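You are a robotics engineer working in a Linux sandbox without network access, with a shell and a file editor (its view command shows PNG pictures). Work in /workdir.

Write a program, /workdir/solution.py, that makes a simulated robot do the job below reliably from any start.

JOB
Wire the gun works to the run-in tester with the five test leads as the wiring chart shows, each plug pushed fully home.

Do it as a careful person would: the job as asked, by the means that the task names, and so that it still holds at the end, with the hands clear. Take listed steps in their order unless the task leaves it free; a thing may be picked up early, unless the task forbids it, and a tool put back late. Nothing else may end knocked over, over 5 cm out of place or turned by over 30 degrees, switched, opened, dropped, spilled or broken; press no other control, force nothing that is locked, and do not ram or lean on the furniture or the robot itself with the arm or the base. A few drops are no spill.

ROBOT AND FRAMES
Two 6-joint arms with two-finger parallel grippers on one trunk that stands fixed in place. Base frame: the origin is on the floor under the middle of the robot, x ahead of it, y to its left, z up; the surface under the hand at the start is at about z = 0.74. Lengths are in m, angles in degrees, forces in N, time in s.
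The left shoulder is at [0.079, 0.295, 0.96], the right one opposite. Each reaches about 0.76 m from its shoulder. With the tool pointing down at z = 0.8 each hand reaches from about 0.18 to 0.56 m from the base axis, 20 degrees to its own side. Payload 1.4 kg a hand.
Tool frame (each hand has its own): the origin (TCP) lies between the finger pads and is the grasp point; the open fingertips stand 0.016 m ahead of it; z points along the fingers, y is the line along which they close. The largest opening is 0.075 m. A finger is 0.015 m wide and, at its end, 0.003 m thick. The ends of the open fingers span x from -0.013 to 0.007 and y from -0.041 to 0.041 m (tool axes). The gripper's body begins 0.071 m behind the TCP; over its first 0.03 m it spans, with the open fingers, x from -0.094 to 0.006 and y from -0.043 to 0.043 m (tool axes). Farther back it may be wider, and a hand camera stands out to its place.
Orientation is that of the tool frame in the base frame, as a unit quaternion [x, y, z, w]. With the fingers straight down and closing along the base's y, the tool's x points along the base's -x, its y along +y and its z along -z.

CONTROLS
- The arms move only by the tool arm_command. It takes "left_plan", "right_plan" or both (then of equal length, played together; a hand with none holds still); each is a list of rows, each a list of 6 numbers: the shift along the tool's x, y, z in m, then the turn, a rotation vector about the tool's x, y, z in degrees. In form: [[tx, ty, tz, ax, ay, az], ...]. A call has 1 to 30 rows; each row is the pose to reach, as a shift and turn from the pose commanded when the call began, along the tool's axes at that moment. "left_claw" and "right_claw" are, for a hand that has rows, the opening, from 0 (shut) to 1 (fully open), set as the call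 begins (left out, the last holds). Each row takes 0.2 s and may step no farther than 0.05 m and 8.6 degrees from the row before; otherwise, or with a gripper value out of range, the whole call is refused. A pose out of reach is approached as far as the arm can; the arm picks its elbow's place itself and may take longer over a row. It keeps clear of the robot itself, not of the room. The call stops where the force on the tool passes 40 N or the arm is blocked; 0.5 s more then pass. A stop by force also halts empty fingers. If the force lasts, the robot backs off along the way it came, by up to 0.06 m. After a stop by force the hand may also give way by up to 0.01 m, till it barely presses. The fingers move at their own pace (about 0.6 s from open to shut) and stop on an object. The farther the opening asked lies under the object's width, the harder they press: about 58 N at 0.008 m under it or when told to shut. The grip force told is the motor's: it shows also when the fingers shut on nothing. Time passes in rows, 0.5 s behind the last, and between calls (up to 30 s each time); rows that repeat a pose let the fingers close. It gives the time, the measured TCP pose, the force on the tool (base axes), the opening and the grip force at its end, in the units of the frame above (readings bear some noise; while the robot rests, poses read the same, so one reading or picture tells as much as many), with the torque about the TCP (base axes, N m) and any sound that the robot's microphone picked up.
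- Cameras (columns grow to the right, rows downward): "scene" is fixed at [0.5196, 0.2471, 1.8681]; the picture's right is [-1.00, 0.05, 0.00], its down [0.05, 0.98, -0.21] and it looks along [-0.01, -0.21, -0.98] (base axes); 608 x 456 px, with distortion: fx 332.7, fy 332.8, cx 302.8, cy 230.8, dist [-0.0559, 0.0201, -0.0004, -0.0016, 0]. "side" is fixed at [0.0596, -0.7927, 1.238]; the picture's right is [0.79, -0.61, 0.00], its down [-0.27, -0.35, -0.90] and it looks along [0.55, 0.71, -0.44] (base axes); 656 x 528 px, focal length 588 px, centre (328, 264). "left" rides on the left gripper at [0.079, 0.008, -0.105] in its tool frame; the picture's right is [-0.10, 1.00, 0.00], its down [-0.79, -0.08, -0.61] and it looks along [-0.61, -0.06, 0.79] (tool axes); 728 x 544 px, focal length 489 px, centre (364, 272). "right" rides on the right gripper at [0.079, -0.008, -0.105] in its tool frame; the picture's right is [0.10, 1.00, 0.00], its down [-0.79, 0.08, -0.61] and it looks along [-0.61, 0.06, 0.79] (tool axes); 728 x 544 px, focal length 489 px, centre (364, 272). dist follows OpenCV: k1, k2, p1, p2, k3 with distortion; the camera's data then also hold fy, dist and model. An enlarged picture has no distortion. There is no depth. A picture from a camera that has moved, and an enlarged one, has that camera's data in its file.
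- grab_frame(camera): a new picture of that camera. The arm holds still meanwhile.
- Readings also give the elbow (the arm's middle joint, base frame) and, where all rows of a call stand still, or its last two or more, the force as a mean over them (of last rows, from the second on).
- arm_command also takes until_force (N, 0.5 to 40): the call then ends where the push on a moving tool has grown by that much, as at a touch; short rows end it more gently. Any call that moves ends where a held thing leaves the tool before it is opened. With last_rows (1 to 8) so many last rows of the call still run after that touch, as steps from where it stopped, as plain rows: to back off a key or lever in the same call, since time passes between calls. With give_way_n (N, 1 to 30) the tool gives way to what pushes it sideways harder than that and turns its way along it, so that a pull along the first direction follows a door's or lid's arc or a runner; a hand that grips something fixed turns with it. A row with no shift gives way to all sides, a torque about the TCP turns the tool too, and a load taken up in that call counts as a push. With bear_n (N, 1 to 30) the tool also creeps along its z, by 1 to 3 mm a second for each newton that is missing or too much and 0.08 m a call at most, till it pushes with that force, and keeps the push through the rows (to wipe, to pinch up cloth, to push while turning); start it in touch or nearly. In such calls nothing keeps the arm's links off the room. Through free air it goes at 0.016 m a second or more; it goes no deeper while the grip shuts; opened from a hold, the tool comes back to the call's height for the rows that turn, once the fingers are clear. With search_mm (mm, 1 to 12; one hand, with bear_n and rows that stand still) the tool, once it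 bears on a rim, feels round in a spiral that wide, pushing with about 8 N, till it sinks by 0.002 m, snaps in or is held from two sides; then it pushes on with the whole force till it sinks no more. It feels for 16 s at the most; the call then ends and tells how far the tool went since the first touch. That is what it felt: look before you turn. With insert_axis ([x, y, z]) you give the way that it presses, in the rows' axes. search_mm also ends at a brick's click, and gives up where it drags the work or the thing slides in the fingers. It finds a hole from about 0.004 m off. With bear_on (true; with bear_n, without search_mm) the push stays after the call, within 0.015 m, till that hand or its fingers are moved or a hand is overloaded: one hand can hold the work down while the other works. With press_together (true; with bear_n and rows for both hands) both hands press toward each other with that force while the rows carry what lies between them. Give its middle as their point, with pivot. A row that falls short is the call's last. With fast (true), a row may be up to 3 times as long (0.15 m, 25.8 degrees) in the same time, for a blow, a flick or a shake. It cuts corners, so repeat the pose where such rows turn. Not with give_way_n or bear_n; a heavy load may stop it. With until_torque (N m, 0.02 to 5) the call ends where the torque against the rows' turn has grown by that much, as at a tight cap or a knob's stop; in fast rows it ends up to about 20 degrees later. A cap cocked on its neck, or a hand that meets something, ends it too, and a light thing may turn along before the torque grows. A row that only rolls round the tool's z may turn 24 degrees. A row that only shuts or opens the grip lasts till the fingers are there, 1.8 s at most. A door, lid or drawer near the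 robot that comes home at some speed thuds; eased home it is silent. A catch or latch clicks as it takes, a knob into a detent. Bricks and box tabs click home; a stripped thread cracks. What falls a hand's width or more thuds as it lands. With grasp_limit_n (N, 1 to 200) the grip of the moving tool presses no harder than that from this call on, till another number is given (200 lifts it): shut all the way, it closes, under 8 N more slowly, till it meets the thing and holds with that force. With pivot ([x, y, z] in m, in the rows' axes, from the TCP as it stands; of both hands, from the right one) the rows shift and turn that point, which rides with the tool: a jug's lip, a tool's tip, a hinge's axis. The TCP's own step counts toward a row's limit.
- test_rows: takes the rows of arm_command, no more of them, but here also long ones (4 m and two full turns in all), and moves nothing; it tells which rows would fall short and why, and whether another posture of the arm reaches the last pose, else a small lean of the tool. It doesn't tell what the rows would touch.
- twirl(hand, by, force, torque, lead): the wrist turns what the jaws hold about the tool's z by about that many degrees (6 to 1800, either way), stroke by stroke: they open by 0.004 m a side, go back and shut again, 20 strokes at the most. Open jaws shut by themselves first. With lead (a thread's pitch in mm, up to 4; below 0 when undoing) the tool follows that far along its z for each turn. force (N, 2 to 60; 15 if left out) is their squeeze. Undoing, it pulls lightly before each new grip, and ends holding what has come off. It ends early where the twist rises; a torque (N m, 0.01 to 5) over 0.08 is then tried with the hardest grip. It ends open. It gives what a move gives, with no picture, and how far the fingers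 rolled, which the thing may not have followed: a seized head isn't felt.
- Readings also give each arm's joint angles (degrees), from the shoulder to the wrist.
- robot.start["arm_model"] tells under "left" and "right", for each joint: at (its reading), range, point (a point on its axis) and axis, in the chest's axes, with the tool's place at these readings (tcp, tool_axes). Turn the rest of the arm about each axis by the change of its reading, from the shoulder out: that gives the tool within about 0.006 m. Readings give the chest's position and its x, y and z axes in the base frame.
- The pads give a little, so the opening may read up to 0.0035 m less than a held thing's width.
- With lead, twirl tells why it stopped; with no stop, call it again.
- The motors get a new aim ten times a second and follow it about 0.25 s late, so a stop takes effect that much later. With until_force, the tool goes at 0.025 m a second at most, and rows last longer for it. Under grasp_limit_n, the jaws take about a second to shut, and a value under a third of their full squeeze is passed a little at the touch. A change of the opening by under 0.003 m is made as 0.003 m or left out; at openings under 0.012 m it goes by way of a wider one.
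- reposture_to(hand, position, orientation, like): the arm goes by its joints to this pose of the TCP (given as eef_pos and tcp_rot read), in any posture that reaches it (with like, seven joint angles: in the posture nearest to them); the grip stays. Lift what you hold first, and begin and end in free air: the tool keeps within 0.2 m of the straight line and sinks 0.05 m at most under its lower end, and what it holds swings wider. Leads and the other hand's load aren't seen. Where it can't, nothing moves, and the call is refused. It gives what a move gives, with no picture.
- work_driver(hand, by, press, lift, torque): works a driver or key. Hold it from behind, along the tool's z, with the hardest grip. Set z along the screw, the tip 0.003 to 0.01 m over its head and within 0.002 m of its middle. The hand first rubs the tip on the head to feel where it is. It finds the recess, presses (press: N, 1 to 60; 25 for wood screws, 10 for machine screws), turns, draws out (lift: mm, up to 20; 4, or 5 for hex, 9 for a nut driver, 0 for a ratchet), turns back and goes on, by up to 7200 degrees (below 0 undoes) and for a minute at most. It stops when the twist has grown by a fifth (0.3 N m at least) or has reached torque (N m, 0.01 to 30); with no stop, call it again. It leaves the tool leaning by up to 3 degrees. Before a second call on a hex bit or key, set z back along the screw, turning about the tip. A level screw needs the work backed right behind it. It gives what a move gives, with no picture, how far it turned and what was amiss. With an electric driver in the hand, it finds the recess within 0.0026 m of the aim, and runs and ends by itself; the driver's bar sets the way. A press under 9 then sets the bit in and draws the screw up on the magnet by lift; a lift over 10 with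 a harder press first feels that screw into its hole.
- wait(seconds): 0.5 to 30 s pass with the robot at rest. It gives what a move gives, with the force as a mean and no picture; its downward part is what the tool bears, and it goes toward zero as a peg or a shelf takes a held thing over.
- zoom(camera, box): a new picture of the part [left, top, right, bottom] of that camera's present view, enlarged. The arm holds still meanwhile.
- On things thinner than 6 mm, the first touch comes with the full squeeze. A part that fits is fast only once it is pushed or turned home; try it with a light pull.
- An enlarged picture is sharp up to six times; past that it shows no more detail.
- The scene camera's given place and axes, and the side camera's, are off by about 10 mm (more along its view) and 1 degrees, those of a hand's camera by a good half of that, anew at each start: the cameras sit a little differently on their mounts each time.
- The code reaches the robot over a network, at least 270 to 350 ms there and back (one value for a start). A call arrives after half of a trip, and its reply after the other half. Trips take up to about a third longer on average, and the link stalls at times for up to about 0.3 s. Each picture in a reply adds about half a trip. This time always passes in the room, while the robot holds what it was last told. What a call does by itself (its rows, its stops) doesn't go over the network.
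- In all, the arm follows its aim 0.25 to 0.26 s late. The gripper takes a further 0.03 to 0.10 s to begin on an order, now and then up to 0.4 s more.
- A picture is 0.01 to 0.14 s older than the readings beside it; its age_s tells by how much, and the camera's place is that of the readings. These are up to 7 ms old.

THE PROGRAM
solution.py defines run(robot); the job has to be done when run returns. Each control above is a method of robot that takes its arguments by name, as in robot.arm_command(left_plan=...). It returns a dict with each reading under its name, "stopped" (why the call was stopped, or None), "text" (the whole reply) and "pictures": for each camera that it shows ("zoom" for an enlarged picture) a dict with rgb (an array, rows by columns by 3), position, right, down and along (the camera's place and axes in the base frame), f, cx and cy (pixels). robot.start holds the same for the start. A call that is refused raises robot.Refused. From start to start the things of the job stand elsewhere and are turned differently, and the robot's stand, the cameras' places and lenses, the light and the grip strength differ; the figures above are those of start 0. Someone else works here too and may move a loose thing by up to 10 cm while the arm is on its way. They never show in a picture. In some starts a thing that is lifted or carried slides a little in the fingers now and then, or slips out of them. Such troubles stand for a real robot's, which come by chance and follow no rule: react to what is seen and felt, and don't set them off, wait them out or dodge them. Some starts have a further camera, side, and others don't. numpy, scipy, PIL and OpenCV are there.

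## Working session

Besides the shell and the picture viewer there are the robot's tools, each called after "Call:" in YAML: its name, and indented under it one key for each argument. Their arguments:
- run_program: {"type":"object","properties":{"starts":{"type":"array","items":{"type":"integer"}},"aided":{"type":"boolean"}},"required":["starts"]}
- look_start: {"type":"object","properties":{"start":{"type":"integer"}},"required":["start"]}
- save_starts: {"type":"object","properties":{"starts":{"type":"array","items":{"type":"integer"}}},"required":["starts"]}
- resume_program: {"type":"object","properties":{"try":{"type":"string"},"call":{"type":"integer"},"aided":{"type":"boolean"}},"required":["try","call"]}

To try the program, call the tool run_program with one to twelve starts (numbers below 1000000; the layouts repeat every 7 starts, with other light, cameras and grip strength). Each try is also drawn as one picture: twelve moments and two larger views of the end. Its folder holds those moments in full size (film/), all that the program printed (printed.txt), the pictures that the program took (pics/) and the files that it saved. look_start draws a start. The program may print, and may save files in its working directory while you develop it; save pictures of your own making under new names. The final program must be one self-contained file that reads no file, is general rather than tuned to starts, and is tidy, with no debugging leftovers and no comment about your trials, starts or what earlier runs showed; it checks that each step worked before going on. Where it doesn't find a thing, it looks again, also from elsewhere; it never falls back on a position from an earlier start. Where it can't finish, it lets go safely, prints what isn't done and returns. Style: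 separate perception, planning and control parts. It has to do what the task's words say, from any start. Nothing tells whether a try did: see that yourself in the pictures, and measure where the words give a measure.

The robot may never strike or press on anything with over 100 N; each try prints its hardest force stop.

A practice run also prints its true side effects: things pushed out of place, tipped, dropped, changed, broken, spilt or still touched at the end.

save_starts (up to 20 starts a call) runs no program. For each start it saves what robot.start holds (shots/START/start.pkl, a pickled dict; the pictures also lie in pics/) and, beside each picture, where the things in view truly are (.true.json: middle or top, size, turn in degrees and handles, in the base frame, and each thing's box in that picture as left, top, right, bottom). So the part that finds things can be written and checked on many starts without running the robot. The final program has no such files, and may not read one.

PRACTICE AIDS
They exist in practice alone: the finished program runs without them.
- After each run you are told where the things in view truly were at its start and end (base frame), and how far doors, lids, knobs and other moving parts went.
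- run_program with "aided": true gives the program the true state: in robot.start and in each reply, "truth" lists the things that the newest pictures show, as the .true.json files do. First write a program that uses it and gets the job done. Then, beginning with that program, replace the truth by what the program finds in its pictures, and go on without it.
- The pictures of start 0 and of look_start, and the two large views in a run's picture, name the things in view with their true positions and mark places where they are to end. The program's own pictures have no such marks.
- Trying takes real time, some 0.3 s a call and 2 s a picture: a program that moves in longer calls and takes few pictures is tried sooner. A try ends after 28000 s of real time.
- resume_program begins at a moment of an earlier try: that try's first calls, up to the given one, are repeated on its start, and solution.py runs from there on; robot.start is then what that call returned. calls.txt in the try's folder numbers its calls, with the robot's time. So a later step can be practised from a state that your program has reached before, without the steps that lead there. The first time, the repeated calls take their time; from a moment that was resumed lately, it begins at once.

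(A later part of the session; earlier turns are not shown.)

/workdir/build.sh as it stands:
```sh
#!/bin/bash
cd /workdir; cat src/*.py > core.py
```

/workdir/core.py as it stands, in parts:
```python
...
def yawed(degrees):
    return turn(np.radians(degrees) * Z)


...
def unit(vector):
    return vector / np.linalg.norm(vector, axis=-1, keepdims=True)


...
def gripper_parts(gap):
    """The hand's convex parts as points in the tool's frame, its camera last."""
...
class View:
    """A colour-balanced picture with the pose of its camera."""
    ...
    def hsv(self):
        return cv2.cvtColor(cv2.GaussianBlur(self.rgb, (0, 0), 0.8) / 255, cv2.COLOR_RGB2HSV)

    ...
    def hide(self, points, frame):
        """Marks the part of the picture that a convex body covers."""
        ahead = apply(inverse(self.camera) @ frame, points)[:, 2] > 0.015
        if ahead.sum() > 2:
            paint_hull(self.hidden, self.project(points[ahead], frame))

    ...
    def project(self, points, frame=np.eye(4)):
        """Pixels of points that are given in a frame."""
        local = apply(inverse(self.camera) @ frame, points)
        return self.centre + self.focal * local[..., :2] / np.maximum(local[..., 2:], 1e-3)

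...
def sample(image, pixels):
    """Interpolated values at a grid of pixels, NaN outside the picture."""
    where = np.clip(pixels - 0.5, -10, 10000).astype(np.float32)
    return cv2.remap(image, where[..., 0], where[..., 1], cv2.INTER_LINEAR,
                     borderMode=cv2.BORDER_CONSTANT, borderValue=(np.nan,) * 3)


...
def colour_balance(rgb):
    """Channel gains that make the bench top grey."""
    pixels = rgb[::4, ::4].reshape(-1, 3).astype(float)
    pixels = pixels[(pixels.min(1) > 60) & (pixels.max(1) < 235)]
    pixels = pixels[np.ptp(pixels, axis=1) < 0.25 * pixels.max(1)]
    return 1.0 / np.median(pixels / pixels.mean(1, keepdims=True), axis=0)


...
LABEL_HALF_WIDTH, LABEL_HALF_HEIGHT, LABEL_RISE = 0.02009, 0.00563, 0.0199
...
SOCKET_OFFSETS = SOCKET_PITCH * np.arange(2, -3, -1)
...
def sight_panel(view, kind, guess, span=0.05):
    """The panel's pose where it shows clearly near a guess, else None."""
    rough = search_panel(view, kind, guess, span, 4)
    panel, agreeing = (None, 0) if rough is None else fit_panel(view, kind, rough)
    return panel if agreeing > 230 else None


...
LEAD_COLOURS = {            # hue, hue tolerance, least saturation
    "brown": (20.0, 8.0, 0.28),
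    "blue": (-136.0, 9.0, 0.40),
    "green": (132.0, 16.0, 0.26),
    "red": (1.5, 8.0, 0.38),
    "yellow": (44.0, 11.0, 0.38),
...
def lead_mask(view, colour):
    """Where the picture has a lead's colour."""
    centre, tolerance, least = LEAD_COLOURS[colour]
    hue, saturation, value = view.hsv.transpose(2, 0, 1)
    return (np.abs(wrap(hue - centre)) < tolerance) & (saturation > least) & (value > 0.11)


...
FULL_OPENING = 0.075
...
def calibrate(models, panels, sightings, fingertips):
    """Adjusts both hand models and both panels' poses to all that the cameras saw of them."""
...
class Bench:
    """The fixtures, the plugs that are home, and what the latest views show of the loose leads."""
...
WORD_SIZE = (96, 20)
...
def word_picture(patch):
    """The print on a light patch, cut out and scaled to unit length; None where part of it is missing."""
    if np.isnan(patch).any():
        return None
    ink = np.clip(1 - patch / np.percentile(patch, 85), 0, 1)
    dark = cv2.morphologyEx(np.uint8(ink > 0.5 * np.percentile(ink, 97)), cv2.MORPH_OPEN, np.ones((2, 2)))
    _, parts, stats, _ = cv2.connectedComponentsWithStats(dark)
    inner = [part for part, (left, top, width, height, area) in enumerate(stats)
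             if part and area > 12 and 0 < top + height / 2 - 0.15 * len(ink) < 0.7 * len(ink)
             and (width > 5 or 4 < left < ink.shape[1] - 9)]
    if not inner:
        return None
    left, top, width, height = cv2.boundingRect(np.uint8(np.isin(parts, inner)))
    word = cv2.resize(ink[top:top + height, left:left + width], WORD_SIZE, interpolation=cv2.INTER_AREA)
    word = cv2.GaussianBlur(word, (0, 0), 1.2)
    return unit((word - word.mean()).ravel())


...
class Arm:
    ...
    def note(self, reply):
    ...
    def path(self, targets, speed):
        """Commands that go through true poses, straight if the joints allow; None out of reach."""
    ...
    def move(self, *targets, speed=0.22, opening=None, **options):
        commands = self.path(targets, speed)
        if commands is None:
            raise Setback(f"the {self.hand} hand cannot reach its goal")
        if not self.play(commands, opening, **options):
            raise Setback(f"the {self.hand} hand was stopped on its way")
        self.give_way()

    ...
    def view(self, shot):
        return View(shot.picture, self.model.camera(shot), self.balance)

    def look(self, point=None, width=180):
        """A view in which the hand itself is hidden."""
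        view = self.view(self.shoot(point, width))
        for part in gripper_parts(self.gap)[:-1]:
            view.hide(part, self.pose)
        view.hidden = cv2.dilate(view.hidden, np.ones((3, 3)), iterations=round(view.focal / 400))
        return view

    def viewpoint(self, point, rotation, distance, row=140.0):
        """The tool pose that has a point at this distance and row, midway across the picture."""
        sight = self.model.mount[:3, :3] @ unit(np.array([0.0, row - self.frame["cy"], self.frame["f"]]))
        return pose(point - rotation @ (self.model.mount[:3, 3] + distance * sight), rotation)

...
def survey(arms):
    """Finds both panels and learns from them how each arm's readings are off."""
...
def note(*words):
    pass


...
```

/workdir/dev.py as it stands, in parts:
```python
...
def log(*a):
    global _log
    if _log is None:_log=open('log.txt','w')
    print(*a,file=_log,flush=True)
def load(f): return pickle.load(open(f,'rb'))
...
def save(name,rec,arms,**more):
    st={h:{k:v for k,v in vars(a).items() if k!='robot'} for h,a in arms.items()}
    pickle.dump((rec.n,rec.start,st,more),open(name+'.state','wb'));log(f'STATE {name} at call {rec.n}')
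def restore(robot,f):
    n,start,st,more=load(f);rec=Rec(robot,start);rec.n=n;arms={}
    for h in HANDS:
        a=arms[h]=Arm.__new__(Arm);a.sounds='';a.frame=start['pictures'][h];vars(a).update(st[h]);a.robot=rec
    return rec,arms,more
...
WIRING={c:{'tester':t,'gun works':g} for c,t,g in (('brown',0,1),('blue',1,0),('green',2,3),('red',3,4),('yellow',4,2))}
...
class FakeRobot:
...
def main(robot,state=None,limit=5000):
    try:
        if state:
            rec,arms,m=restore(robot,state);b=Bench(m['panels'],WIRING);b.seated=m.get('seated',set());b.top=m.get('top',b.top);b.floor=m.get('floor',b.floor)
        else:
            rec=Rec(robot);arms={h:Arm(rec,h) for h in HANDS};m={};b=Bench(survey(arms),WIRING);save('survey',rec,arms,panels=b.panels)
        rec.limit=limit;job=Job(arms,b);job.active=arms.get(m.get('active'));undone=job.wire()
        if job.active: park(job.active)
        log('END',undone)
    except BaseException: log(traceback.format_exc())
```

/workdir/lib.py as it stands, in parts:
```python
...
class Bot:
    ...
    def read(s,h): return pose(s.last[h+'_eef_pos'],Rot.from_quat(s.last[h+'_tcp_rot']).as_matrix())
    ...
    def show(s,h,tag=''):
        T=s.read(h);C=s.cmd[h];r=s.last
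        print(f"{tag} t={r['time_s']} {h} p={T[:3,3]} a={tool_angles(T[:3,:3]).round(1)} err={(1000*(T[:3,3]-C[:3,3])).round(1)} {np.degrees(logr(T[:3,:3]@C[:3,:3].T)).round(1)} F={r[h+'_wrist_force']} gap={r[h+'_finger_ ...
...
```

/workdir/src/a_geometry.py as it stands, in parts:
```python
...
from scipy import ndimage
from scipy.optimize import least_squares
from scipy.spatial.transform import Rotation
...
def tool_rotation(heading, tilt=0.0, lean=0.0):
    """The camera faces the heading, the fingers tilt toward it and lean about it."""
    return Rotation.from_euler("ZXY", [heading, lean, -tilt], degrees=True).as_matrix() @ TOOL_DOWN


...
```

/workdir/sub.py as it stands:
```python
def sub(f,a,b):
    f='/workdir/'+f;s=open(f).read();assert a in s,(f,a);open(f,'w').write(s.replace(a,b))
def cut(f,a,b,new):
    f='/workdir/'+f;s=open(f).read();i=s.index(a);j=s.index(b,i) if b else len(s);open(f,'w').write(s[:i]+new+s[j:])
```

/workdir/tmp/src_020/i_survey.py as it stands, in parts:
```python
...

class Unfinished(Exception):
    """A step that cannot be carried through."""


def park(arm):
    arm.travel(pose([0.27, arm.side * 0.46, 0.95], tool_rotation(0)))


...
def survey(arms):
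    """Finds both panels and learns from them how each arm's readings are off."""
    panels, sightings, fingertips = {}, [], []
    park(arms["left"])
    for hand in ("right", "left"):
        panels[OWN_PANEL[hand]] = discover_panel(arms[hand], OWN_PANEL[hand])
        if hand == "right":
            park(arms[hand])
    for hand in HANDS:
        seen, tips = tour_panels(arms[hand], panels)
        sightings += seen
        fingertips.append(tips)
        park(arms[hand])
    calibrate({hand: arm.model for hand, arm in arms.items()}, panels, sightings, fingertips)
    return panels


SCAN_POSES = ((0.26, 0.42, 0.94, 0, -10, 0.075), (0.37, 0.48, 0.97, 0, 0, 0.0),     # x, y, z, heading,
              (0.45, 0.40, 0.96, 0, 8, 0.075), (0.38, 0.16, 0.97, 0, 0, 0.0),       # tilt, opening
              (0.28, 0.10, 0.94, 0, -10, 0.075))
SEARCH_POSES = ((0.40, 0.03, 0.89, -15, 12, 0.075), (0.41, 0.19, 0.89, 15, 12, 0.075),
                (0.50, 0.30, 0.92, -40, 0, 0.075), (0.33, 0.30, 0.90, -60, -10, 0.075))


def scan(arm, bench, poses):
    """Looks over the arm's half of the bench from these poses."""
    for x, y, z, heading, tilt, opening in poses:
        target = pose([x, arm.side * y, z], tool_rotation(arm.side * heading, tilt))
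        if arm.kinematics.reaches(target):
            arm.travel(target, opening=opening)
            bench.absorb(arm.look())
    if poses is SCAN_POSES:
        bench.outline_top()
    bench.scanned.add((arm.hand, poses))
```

View /workdir/tmp/a.png

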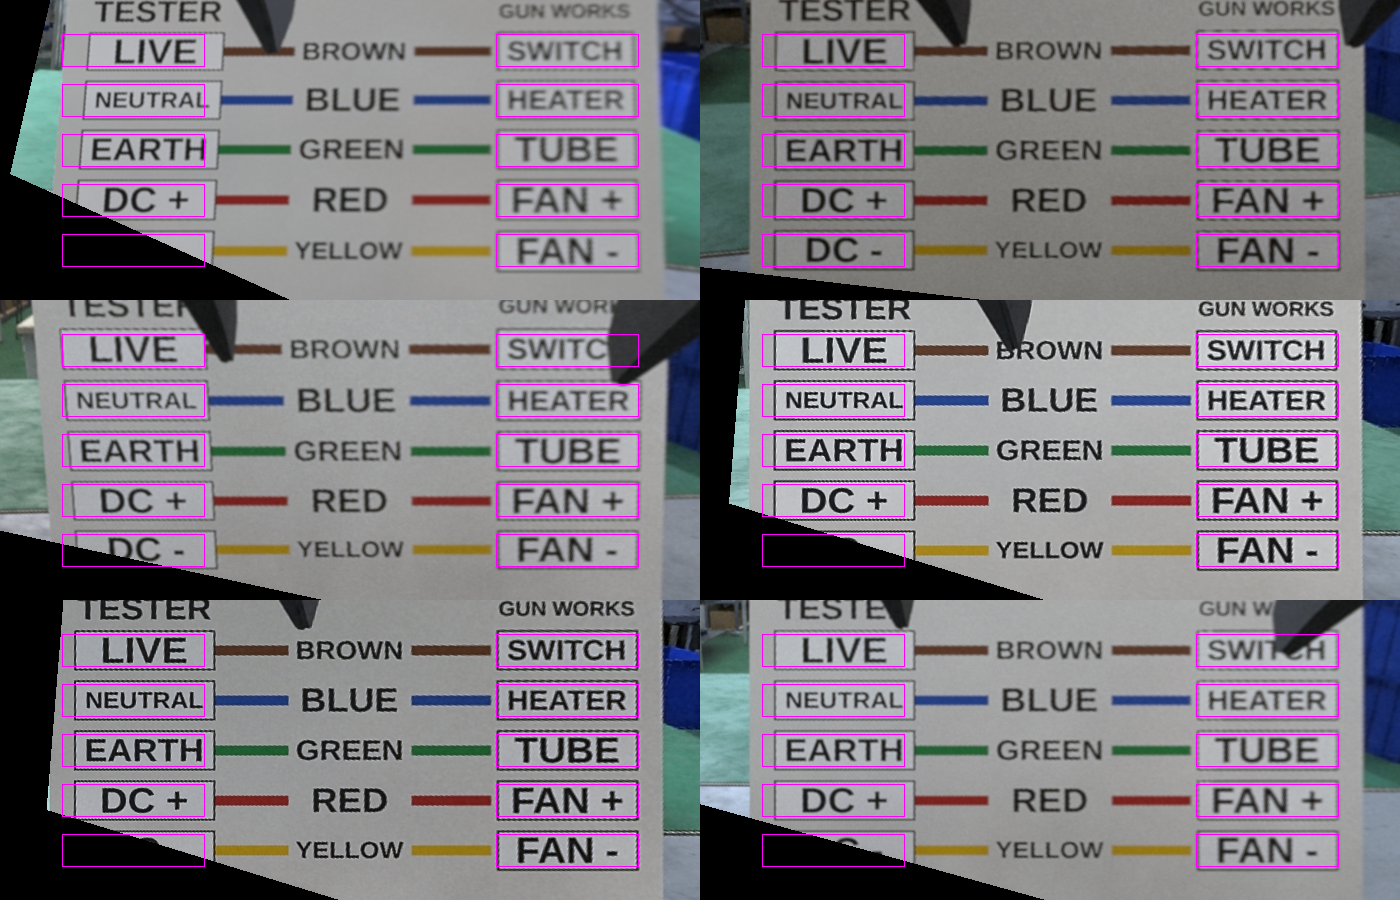

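```bash
cd /workdir && export OMP_NUM_THREADS=1 && cat > src/f_chart.py <<'E'


# =============================================================================
# Perception: the wiring chart
# Each row has a socket's name, two bars in a lead's colour, and a socket's name.
# The names are compared, as pictures, with the labels on the panels.
# =============================================================================

NAME_SPANS = {"tester": (-2.71, -1.41), "gun works": (1.52, 2.83)}      # with the bars' middles at -1 and 1
NAME_HALF_HEIGHT = 0.3      # in rows
PATCH_SHAPE = (52, 200)


def word_picture(patch):
    """The print on a light patch, cut out and normalised; None where part of it is missing."""
    ink = np.clip(1 - patch / np.percentile(patch, 85), 0, 1)
    if np.isnan(patch).any() or np.percentile(ink, 97) < 0.15:
        return None
    dark = ink > 0.55 * np.percentile(ink, 97)
    rows, columns = np.flatnonzero(dark.mean(1) > 0.08), np.flatnonzero(dark.mean(0) > 0.05)
    if len(rows) < 10 or len(columns) < 10:
        return None
    word = cv2.resize(ink[rows[0]:rows[-1] + 1, columns[0]:columns[-1] + 1], (96, 20), interpolation=cv2.INTER_AREA)
    word = cv2.GaussianBlur(word, (0, 0), 1.2)
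    return unit((word - word.mean()).ravel())


def read_labels(sightings):
    """Pictures of a panel's five labels, from (view, the panel's pose in it) pairs."""
    y, z = np.meshgrid(np.linspace(0.95, -0.95, PATCH_SHAPE[1]) * LABEL_HALF_WIDTH,
                       np.linspace(0.85, -0.85, PATCH_SHAPE[0]) * LABEL_HALF_HEIGHT + LABEL_RISE)
    labels = []
    for offset in SOCKET_OFFSETS:
        grid = np.stack([0 * y, y + offset, z], -1)
        patches = [sample(view.rgb.mean(2), view.project(grid, panel)) for view, panel in sightings]
        patches = [patch / np.percentile(patch, 85) for patch in patches if not np.isnan(patch).any()]
        labels.append(word_picture(np.median(patches, axis=0)) if patches else None)
    return labels


def find_bars(view, colour):
    """The middles of a colour's two bars in the picture, the tester's first; None unless both show."""
    paper = np.float32((view.hsv[..., 1] < 0.2) & (view.hsv[..., 2] > 0.2) & (view.hidden == 0))
    solid = cv2.morphologyEx(np.uint8(lead_mask(view, colour)), cv2.MORPH_OPEN, np.ones((3, 3)))
    bars = []
    for outline in cv2.findContours(solid, cv2.RETR_EXTERNAL, cv2.CHAIN_APPROX_NONE)[0]:
        middle, sides, angle = cv2.minAreaRect(outline)
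        along, across = yawed(angle + 90 * (sides[1] > sides[0]))[:2, :2].T
        beside = (middle + np.outer(np.linspace(-0.4, 0.4, 9), max(sides) * along)[:, None]
                  + np.outer([-1, 1], (min(sides) / 2 + 4) * across))
        if max(sides) > max(15, 2.5 * min(sides)) and np.nan_to_num(sample(paper, beside)).mean() > 0.8:
            bars.append((np.add(middle, 0.5), max(sides), along))
    pairs = [(first, second) for first, length, along in bars for second, other, _ in bars
             if first[0] > second[0] and 0.65 < length / other < 1.55
             and 0.9 < np.linalg.norm(first - second) / (length + other) < 2.2
             and abs(unit(first - second) @ along) > 0.98]
    return pairs[0] if len(pairs) == 1 else None


def read_rows(view):
    """Pictures of the names that a view of the chart shows whole, by (colour, panel)."""
    bars = {colour: pair for colour in LEAD_COLOURS if (pair := find_bars(view, colour))}
    ordered = sorted(bars, key=lambda colour: -np.mean(bars[colour], axis=0)[1])
    for colours in filter(lambda colours: len(colours) > 3, (ordered, ordered[1:], ordered[:-1])):
        seen = np.array([bars[colour] for colour in colours])
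        drawn = np.dstack(np.meshgrid([-1.0, 1.0], np.arange(len(colours))))
        sheet = cv2.findHomography(drawn.reshape(-1, 2), seen.reshape(-1, 2))[0]
        if sheet is not None and np.abs(cv2.perspectiveTransform(drawn, sheet) - seen).max() < 1.0:
            break
    else:
        return {}
    grey, names = np.where(view.hidden > 0, np.nan, view.rgb.mean(2)), {}
    for colour, kind in product(ordered, NAME_SPANS):
        row = ordered.index(colour) - ordered.index(colours[0])
        grid = np.dstack(np.meshgrid(np.linspace(*NAME_SPANS[kind], PATCH_SHAPE[1]),
                                     np.linspace(-1, 1, PATCH_SHAPE[0]) * NAME_HALF_HEIGHT + row))
        names[colour, kind] = word_picture(sample(grey, cv2.perspectiveTransform(grid, sheet)))
    return {end: name for end, name in names.items() if name is not None}


def match_names(readings, labels):
    """For each lead and panel the socket's number, or None while the readings leave a doubt."""
    wiring = {colour: {} for colour in LEAD_COLOURS}
    for kind, pictures in labels.items():
        likeness = np.array([np.max([np.dot(pictures, names[colour, kind]) for names in readings
                                     if (colour, kind) in names] or [np.zeros(len(pictures))], axis=0)
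                             for colour in LEAD_COLOURS])
        best, second = np.sort(likeness, axis=1)[:, :-3:-1].T
        numbers = likeness.argmax(1)
        note("names", kind, best.round(2), (best - second).round(2))
        if len(set(numbers)) < len(numbers) or best.min() < 0.6 or (best - second).min() < 0.08:
            return None
        for colour, number in zip(LEAD_COLOURS, numbers):
            wiring[colour][kind] = int(number)
    return wiring
E
./build.sh; cat > tmp/ch2.py <<'E'
import sys;sys.path.insert(0,'/workdir')
from dev import *
import glob,core
core.note=lambda *w:None
ims=[];L={}
for st in range(7):
    rec,arms,m=restore(FakeRobot(),f'runs/020_start{st}/survey.state');P=m['panels'];S={k:[] for k in P}
    for f in sorted(glob.glob(f'runs/020_start{st}/p0[012]*.pkl'))[2:26]:
        d=load(f);a=arms[d['shot'].hand]
        if d['shot'].gap<0.07 or d['tool'][2,3]>0.99: continue
        v=a.view(d['shot'])
        for k in P:
            u=v.project(P[k][:3,3])
            if 250<u[0]<480 and 60<u[1]<200:
                p=sight_panel(v,k,P[k])
                if p is not None:S[k].append((v,p))
    L[st]={k:read_labels(S[k]) for k in P};print(st,{k:len(S[k]) for k in S})
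    ims.append(np.hstack([w.reshape(20,96) for k in ('tester','gun works') for w in L[st][k]]))
pickle.dump(L,open('tmp/labels.pkl','wb'))
cv2.imwrite('tmp/a.png',np.clip(180-np.vstack(ims)*2500,0,255))
E
python3 tmp/ch2.py; cat > tmp/ch3.py <<'E'
import sys;sys.path.insert(0,'/workdir')
from dev import *
import glob,core,builtins
core.note=lambda *w:builtins.print('   ',*w)
L=load('tmp/labels.pkl')
for st in (0,1,2,3,4,5,6,11,12,13,14,15):
    R=[]
    for f in sorted(glob.glob(f'runs/028_start{st}/p*.pkl')):
        d=load(f);rgb=d['shot'].picture['rgb']
        v=View(d['shot'].picture,d['camera'],colour_balance(rgb[:200,200:520]))
        for part in gripper_parts(d['shot'].gap)[:-1]: v.hide(part,d['tool'])
        R.append(read_rows(v))
    print(st,[len(r) for r in R]);w=match_names(R,L[st%7]);print('  ',w==WIRING)
E
python3 tmp/ch3.py
```

```text
0 {'gun works': 10, 'tester': 8}
1 {'gun works': 10, 'tester': 7}
2 {'gun works': 8, 'tester': 10}
3 {'gun works': 10, 'tester': 10}
4 {'gun works': 10, 'tester': 10}
5 {'gun works': 10, 'tester': 7}
6 {'gun works': 10, 'tester': 10}
0 [5, 6, 6, 0, 0]
    names gun works [0.   0.91 0.92 0.88 0.  ] [0.   0.7  0.81 0.61 0.  ]
   False
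1 [8, 8, 7, 5, 0]
    names gun works [0.95 0.96 0.96 0.97 0.98] [0.69 0.74 0.86 0.63 0.64]
    names tester [0.96 0.89 0.97 0.   0.  ] [0.83 0.78 0.77 0.   0.  ]
   False
2 [10, 9, 9, 7, 4]
    names gun works [0.96 0.95 0.84 0.94 0.96] [0.59 0.77 0.71 0.7  0.52]
    names tester [0.96 0.85 0.97 0.98 0.98] [0.86 0.74 0.77 0.41 0.33]
   True
3 [7, 8, 7, 7, 0]
    names gun works [0.   0.96 0.96 0.95 0.97] [0.   0.73 0.81 0.71 0.49]
   False
4 [9, 7, 8, 5, 0]
    names gun works [0.93 0.91 0.96 0.98 0.98] [0.42 0.68 0.82 0.71 0.68]
    names tester [0.96 0.92 0.98 0.98 0.  ] [0.83 0.83 0.76 0.38 0.  ]
   False
5 [8, 8, 6, 5, 0]
    names gun works [0.   0.92 0.94 0.96 0.98] [0.   0.69 0.84 0.65 0.53]
   False
6 [8, 7, 7, 4, 0]
    names gun works [0.91 0.93 0.94 0.83 0.  ] [0.59 0.75 0.82 0.58 0.  ]
   False
11 [9, 8, 8, 6, 0]
    names gun works [0.94 0.91 0.95 0.98 0.97] [0.45 0.69 0.83 0.7  0.59]
    names tester [0.97 0.92 0.98 0.98 0.  ] [0.82 0.83 0.77 0.41 0.  ]
   False
12 [8, 8, 6, 5, 0]
    names gun works [0.   0.91 0.9  0.94 0.97] [0.   0.71 0.81 0.66 0.52]
   False
13 [7, 8, 7, 3, 0]
    names gun works [0.92 0.92 0.93 0.83 0.  ] [0.6  0.73 0.82 0.58 0.  ]
   False
14 [7, 7, 6, 6, 0]
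    names gun works [0.   0.93 0.96 0.89 0.98] [0.   0.69 0.83 0.61 0.38]
   False
15 [6, 8, 0, 5, 0]
    names gun works [0.94 0.94 0.94 0.96 0.97] [0.68 0.68 0.84 0.69 0.6 ]
    names tester [0.92 0.74 0.96 0.   0.  ] [0.81 0.64 0.77 0.   0.  ]
   False[ WARN:0@16.481] global loadsave.cpp:1063 imwrite_ Unsupported depth image for selected encoder is fallbacked to CV_8U.
```

View /workdir/tmp/a.png

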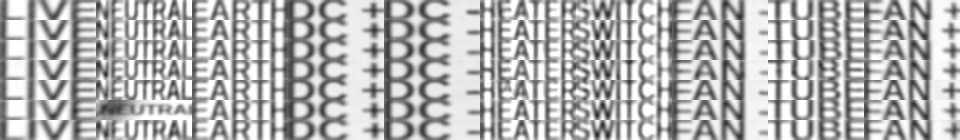

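```bash
cd /workdir && export OMP_NUM_THREADS=1 && cat sub.py && python3 - <<'E'
from sub import *
cut('src/f_chart.py','def match_names','    return wiring\n','')
s=open('src/f_chart.py').read();print(repr(s[-200:]))
E
```

```text
def sub(f,a,b):
    f='/workdir/'+f;s=open(f).read();assert a in s,(f,a);open(f,'w').write(s.replace(a,b))
def cut(f,a,b,new):
    f='/workdir/'+f;s=open(f).read();i=s.index(a);j=s.index(b,i) if b else len(s);open(f,'w').write(s[:i]+new+s[j:])
'T + row))\n        names[colour, kind] = word_picture(sample(grey, cv2.perspectiveTransform(grid, sheet)))\n    return {end: name for end, name in names.items() if name is not None}\n\n\n    return wiring\n'
```

```bash
cd /workdir && export OMP_NUM_THREADS=1 && python3 - <<'E'
from sub import *
cut('src/f_chart.py','    return wiring\n','','''def match_names(readings, labels):
    """For each lead and panel the socket's number, or None while the readings leave a doubt.

    Each socket takes one plug, so one unclear name on a panel follows from the other four.
    """
    wiring = {colour: {} for colour in LEAD_COLOURS}
    for kind, pictures in labels.items():
        likeness = np.array([np.max([pictures @ names[colour, kind] for names in readings if (colour, kind) in names]
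                                    or [np.zeros(len(pictures))], axis=0) for colour in LEAD_COLOURS])
        rows, numbers = linear_sum_assignment(likeness, maximize=True)
        clear = likeness[rows, numbers] > np.maximum(np.sort(likeness, axis=1)[:, -2] + 0.15, 0.7)
        note("names", kind, likeness[rows, numbers].round(2))
        if clear.sum() < len(clear) - 1:
            return None
        for colour, number in zip(LEAD_COLOURS, numbers):
            wiring[colour][kind] = int(number)
    return wiring
''')
sub('src/a_geometry.py','import least_squares','import least_squares, linear_sum_assignment')
sub('src/f_chart.py','''        labels.append(word_picture(np.median(patches, axis=0)) if patches else None)
    return labels''','''        label = word_picture(np.median(patches, axis=0)) if patches else None
        labels.append(np.zeros(np.prod(WORD_SIZE)) if label is None else label)
    return np.array(labels)''')
sub('src/f_chart.py','(96, 20), interp','WORD_SIZE, interp')
sub('src/f_chart.py','PATCH_SHAPE = (52, 200)\n','PATCH_SHAPE = (52, 200)\nWORD_SIZE = (96, 20)\n')
sub('src/i_survey.py','''    calibrate({hand: arm.model for hand, arm in arms.items()}, panels, sightings, fingertips)
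    return panels
''','''    calibrate({hand: arm.model for hand, arm in arms.items()}, panels, sightings, fingertips)
    views = [(kind, arms[shot.hand].view(shot), seen) for shot, kind, seen in sightings]
    return panels, {kind: read_labels([(view, view.camera @ seen) for shown, view, seen in views if shown == kind])
                    for kind in panels}


def read_chart(arms, panels, labels):
    """Looks at the chart from one place after another until it is clear which lead goes where."""
    middle = np.mean([panel[:3, 3] for panel in panels.values()], axis=0) + CHART_MIDDLE
    readings = []
    for arm in arms.values():
        for heading, distance, aside, rise in CHART_VIEWS:
            target = arm.viewpoint(middle + [0, aside, rise], tool_rotation(arm.side * heading, 58), distance, 125)
            if arm.path([target], 0.22):
                arm.move(target, opening=FULL_OPENING)
                view = arm.look()
                readings.append(read_rows(view.balanced_on(view.rgb[:200, 250:480])))
                if wiring := match_names(readings, labels):
                    park(arm)
                    return wiring
        park(arm)
    raise Unfinished("the wiring chart could not be read")
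''')
sub('src/i_survey.py','''"""Finds both panels and learns from them how each arm's readings are off."""''','''"""Finds both panels and their labels, and learns from them how each arm's readings are off."""''')
sub('src/i_survey.py','''

class Unfinished''','''CHART_MIDDLE = np.array([0.24, 0.03, 0.125])        # from between the panels
CHART_VIEWS = ((-5, 0.46, 0, 0), (-5, 0.46, 0, -0.05), (-5, 0.46, 0, 0.05), (-20, 0.42, 0.04, 0),
               (0, 0.40, -0.05, -0.03), (-10, 0.36, 0.05, 0.03))       # heading, distance, aside, rise


class Unfinished''')
sub('src/i_survey.py','''                view = arm.look()
                readings.append(read_rows(view.balanced_on(view.rgb[:200, 250:480])))
''','''                readings.append(read_rows(arm.look()))
''')
sub('dev.py',"m={};b=Bench(survey(arms),WIRING);save(","m={};P,L=survey(arms);W=read_chart(arms,P,L);log('WIRING OK' if W==WIRING else f'WIRING WRONG {W}');b=Bench(P,W);save(")
E
./build.sh; python3 - <<'E'
import sys;sys.path.insert(0,'/workdir')
from dev import *
import glob,core,builtins
core.note=lambda *w:None
L=load('tmp/labels.pkl')
for st in (0,1,2,3,4,5,6):
    rec,arms,m=restore(FakeRobot(),f'runs/020_start{st}/survey.state')
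    R=[];out=[]
    for f in sorted(glob.glob(f'runs/028_start{st}/p*.pkl')):
        d=load(f);rgb=d['shot'].picture['rgb']
        v=View(d['shot'].picture,d['camera'],arms['left'].balance)
        for part in gripper_parts(d['shot'].gap)[:-1]: v.hide(part,d['tool'])
        R.append(read_rows(v));out.append(match_names(R,{k:np.array(x) for k,x in L[st].items()})==WIRING)
    print(st,[len(r) for r in R],out,arms['left'].balance.round(2),colour_balance(rgb[:200,200:520]).round(2))
    a=arms['left'];middle=np.mean([p[:3,3] for p in m['panels'].values()],axis=0)+CHART_MIDDLE
    print([[bool(a.path([a.viewpoint(middle+[0,s,r],tool_rotation(a.side*h,58),d,125)],0.22)) for h,d,s,r in CHART_VIEWS] for a in arms.values()])
E
```

```text
0 [5, 6, 6, 0, 0] [False, False, False, False, False] [0.95 1.   1.06] [0.89 1.   1.13]
[[True, True, True, True, True, True], [True, True, True, True, True, True]]
1 [8, 8, 7, 5, 0] [False, False, False, False, False] [0.98 0.99 1.02] [0.92 0.99 1.11]
[[True, True, True, True, True, True], [True, True, True, True, True, True]]
2 [10, 9, 9, 7, 4] [True, True, True, True, True] [0.93 0.99 1.09] [0.89 0.99 1.15]
[[True, True, True, True, True, True], [True, True, True, True, True, True]]
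3 [7, 8, 7, 7, 0] [False, True, True, True, True] [0.95 0.98 1.08] [0.91 0.98 1.14]
[[True, True, True, True, True, True], [True, True, True, True, True, True]]
4 [9, 7, 8, 0, 0] [True, True, True, True, True] [1.03 1.   0.97] [0.98 1.   1.03]
[[True, True, True, True, True, True], [True, True, True, True, True, True]]
5 [8, 8, 6, 5, 0] [False, False, False, False, False] [0.93 0.99 1.09] [0.89 0.99 1.16]
[[True, True, True, True, True, True], [True, True, True, True, True, True]]
6 [8, 7, 7, 4, 0] [True, True, True, True, True] [0.95 0.99 1.06] [0.91 0.99 1.13]
[[True, True, True, True, True, True], [True, True, True, True, True, True]]
```

```bash
cd /workdir && sed -i 's/view.hsv\[..., 1\] < 0.2) & (view.hsv\[..., 2\] > 0.2)/view.hsv[..., 1] < 0.26) \& (view.hsv[..., 2] > 0.2)/' src/f_chart.py && ./build.sh && cat st.sh maps.py tmp/pl2.py && ./st.sh 020_start2 020_start5
```

```text
#!/bin/bash
# steps only
for r in "$@"; do echo "== $r"; awk '/^STATE/{c=$5} /^STEP/{sub(/STEP/,c);gsub(/ +/," ");gsub(/\[ /,"[");gsub(/ \]/,"]");sub(/ \[[-0-9, ]*\] t/," t");sub(/ t [0-9.]*$/,"");printf "\n%s",$0} /> entered/{n++;printf " e%s",($3=="["?$4:$3)} /> pressed/{printf " P%d%s",$3,($4=="heard:"?"!":"")} /> gap/{printf " g%s%s",($6=="["?$7:$6),($4<=0.3?"?":"")} /^PRINT/{sub(/PRINT (Trying again, as the)?/,"");printf " <%s>",$0} /^[a-zA-Z.]*(Error|Setback|Unfinished|Refused|Interrupt)/{printf "\n%s",$0} /^END/{printf "\n%s",$0}' runs/$r/log.txt | sed -E 's/ e\[/ e/g;s/ g\[/ g/g;s/(0\.[0-9]{2})[0-9]+/\1/g;s/plug_in/IN/;s/ left/ L/g;s/ right/ R/g;s/True /r/;s/False /f/;s/gun works/gun/g;s/hand was stopped on its way/stopped/g;s/is no longer where it was/gone/g;s/cannot be made out/unseen/g;s/Left for later, as/LATER/g;s/0\.([0-9]{2})/.\1/g'; echo; done
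import sys,glob,cv2,numpy as np
# maps.py run cols calls...   (crop of the work area)
run=sys.argv[1];cols=int(sys.argv[2]);ims=[]
for c in sys.argv[3:]:
    r,c=(c.split(':') if ':' in c else (run,c))
    f=glob.glob(f'/workdir/runs/{r}/map{int(c):04d}*.png')[0];im=cv2.imread(f)[40:,30:-30];im=cv2.resize(im,None,fx=.55,fy=.55,interpolation=cv2.INTER_AREA)
    cv2.putText(im,f.split('/')[-1][3:-4],(200,14),0,.5,(0,255,255),1);ims.append(im)
while len(ims)%cols:ims.append(ims[0]*0)
cv2.imwrite('/workdir/tmp/a.png',np.vstack([np.hstack(ims[i:i+cols]) for i in range(0,len(ims),cols)]))
import sys;sys.path.insert(0,'/workdir')
from dev import *
def state_bench(run,call,n=10):
    L=open(f'runs/{run}/log.txt').read().split('\n');i=[k for k,l in enumerate(L) if f'STATE s{call} ' in l][0]
    pics=[int(l.split()[-1]) for l in L[:i] if 'picture' in l][-n:]
    rec,arms,m=restore(FakeRobot(),f'runs/{run}/s{call}.state');b=Bench(m['panels'],WIRING);b.seated=m['seated']
    for k in pics:
        v,d=vload(f'runs/{run}/p{k:03d}.pkl')
        for part in gripper_parts(d['shot'].gap)[:-1]: v.hide(part,d['tool'])
        v.hidden=cv2.dilate(v.hidden,np.ones((3,3)));b.absorb(v)
    b.outline_top();return list(arms.values()),b
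if __name__=='__main__':
    arms,b=state_bench('019_start0',940);c='green'
    plugs=[p for _,p in b.loose_plugs(c)];t=time.time()
    st=b.free_stretches(c,plugs[0]);print([(apply(s,PLUG_MIDDLE)[:2].round(2),round(l,2)) for s,l in st])
    plan=plan_pull(b,c,plugs[0],st,arms);print(time.time()-t,plan[0].hand,plan[2].tilt,plan[2].reverse)
    draw_bench(b,'tmp/a.png',True,[[plan[1][:3,3]]+[P[:3,3] for P in plan[3]]])
== 020_start2

77 drag brown R [.35 -.32] 150 r3 -> [.39 -0.1]
91 IN brown R [.39 -.12] 80 gun e9. P13! g0.8
128 drag brown R [.37 -.43] -155 r3 -> [.35 -.08]
143 IN brown R [.35 -.07] 103 tester e8.5 P13! g0.3
196 drag red R [.36 -.15] 120 r3 -> [.39 0.]
211 IN red R [.39 .00] 92 gun e9.7 P13! g-1.6
250 IN red R [.51 -.53] -65 tester e7.4 P13 P17! g0.4
302 drag blue L [.38 .30] 166 r3 -> [.35 .08]
317 IN blue L [.34 .08] -105 tester e6.4 P13! g0.
355 drag blue L [.41 .35] 179 r3 -> [.27 .12]
380 drag blue L [.27 .13] -136 r3 -> [.27 0.]
404 drag blue L [.28 .04] -116 r3 -> [.35 -0.1]
430 drag blue L [.35 -.05] -94 f12 -> [.27 -.16]
447 IN blue L [.27 -.10] -117 gun e10.3 P13! g0.7
496 drag yellow L [.39 .48] 144 r3 -> [.51 .56]
519 IN yellow L [.50 .56] 101 tester e6.1 P13! g0.5
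559 drag yellow L [.33 .42] 177 r3 -> [.27 .14]
574 IN yellow L [.26 .13] -83 gun e10. P13! g1.4
627 drag green L [.42 .34] 165 r3 -> [.53 0.5]
652 IN green L [.52 0.5] 103 tester e4.9 P13 P17 P21 P25 g-1.9
702 pull green L [.21 .53] 88 f3 -> [.28 .48]
735 pull green L [.21 .55] 89 f3 -> [.28 .48]
768 pull green L [.21 .58] 89 f3 -> [.28 .48]
801 pull green L [.21 .56] 90 f3 -> [.28 .48]
834 pull green L [.21 .59] 88 f3 -> [.28 .48]
867 pull green L [.21 .47] 90 f3 -> [.26 .44] <LATER no plug of the green lead can be taken.> g0. g-0.1 g0.1 g-2. g-0.3 g0. g-2.2 P13 P17! g0.4 g0. g0.2
940 pull green L [.21 .53] 87 f3 -> [.28 .48]
973 pull green L [.21 .56] 90 f3 -> [.28 .48]
1006 pull green L [.21 .58] 89 f3 -> [.28 .48]
1039 pull green L [.21 .59] 88 f3 -> [.28 .48]
1072 pull green L [.21 .47] 90 f3 -> [.26 .44] <LATER no plug of the green lead can be taken.> g0.1 g-0.1 g0.1 g-2. P13 P17 P21 P25 g-0.8 g-0.4 g0.1 g0.5 g0.1 g0.2
1150 pull green L [.21 .53] 88 f3 -> [.28 .48]
1183 pull green L [.21 .56] 90 f3 -> [.28 .48]
1216 pull green L [.21 .59] 88 f3 -> [.28 .48]
1249 pull green L [.21 .47] 90 f3 -> [.26 .44]
1282 pull green L [.21 .46] 90 f3 -> [.26 .42] <LATER no plug of the green lead can be taken.> g0. g-0.1 g0.2 g-0.7 g-0.4 g0.2 g0.4 g0.2 g0.2
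1343 pull green L [.21 .53] 87 f3 -> [.28 .48]
1376 pull green L [.21 .55] 90 f3 -> [.28 .48]
1409 pull green L [.21 .47] 90 f3 -> [.26 .44]
1443 pull green L [.21 .46] 90 f3 -> [.26 .42] <LATER no plug of the green lead can be taken.> g0.3 g-0.1 g0.1 g-0.8 g-0.4 g0.2 g0.5 g0.1 g0.3
END [('green', 'gun')]
== 020_start5

77 drag blue L [.38 .25] 155 r22 -> [.39 0.]
104 drag blue L [.39 .00] -120 r12 -> [.35 -.12]
126 drag blue L [.38 -.05] -125 r3 -> [.33 .14]
153 drag blue L [.31 .15] 169 r3 -> [.37 -.04]
177 drag blue L [.36 -.03] -138 r3 -> [.29 .16]
202 drag blue L [.27 .17] 161 r3 -> [.39 -.02]
228 drag blue L [.38 -.01] -138 r12 -> [.33 -.14] < L stopped.>
251 drag blue L [.33 -.11] -136 r3 -> [.35 .12]
277 drag blue L [.32 .12] 159 r3 -> [.37 -.08] <LATER the blue lead would not go into the tester.>
313 drag brown R [.40 -.29] 165 r3 -> [.39 -.12]
338 drag brown L [.38 -.15] 123 r33 -> [.31 0.]
355 IN brown R [.30 .00] 94 gun e7.9 P13! g-0.8
403 drag brown R [.35 -.37] 170 r3 -> [.29 -.04]
418 IN brown R [.29 -.05] 110 tester e7.5 P13! g0.8
471 IN red R [.44 -.54] -80 gun e4.3 P13! g0.6
521 drag red L [.24 -.02] 152 r3 -> [.37 0.1]
539 IN red R [.36 .11] 72 tester e9.2 P13! g0.1
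588 drag green L [.44 .35] 169 r3 -> [.31 .06]
606 IN green L [.31 .07] -101 tester e3.7 P13! g0.7
648 drag green L [.37 .49] 147 f3 -> [.27 .18]
675 drag green L [.24 .12] 174 r3 -> [.27 -.12]
690 IN green L [.27 -.12] -131 gun e5.1 P13 P17! g0.2
741 drag yellow L [.33 .50] -167 r3 -> [.53 .34]
758 IN yellow L [.51 .33] -93 tester e5.8 P13 P17 P21 P25 g-2.
801 IN yellow L [.32 .53] 83 gun e7.9 P13! g-0.9 g-0.1 g0.3 g-0.5 g0.1 g-0.4 g0.2 g0.3 g-1.9
877 drag blue L [.36 -.06] -148 f3 -> [.39 .38] < L stopped.>
903 drag blue L [.33 .13] -158 r3 -> [.39 .44]
918 IN blue L [.39 .34] 87 tester e6.2 P13! g0.8 <LATER no plug of the blue lead can be taken.> g-0.1 g0.2 g-0.5 g-0.1 g-0.4 g-0. g-0. g0.3 g-1.9 <LATER no plug of the blue lead can be taken.> g-0.1 g0.2 g-0.6 g-0. g-0.4 g-0. g0. g0.3 g-1.9 <LATER no plug of the blue lead can be taken.> g-0.1 g0.2 g-0.5 g-0.1 g-0.5 g-0.1 g0.3 g0.3 g-1.9
END [('blue', 'gun')]
```

```bash
cd /workdir && python3 maps.py 020_start2 3 496 559 627 702 020_start5:77 020_start5:126 020_start5:313 020_start5:877 020_start5:918
```

```text
(no output)
```

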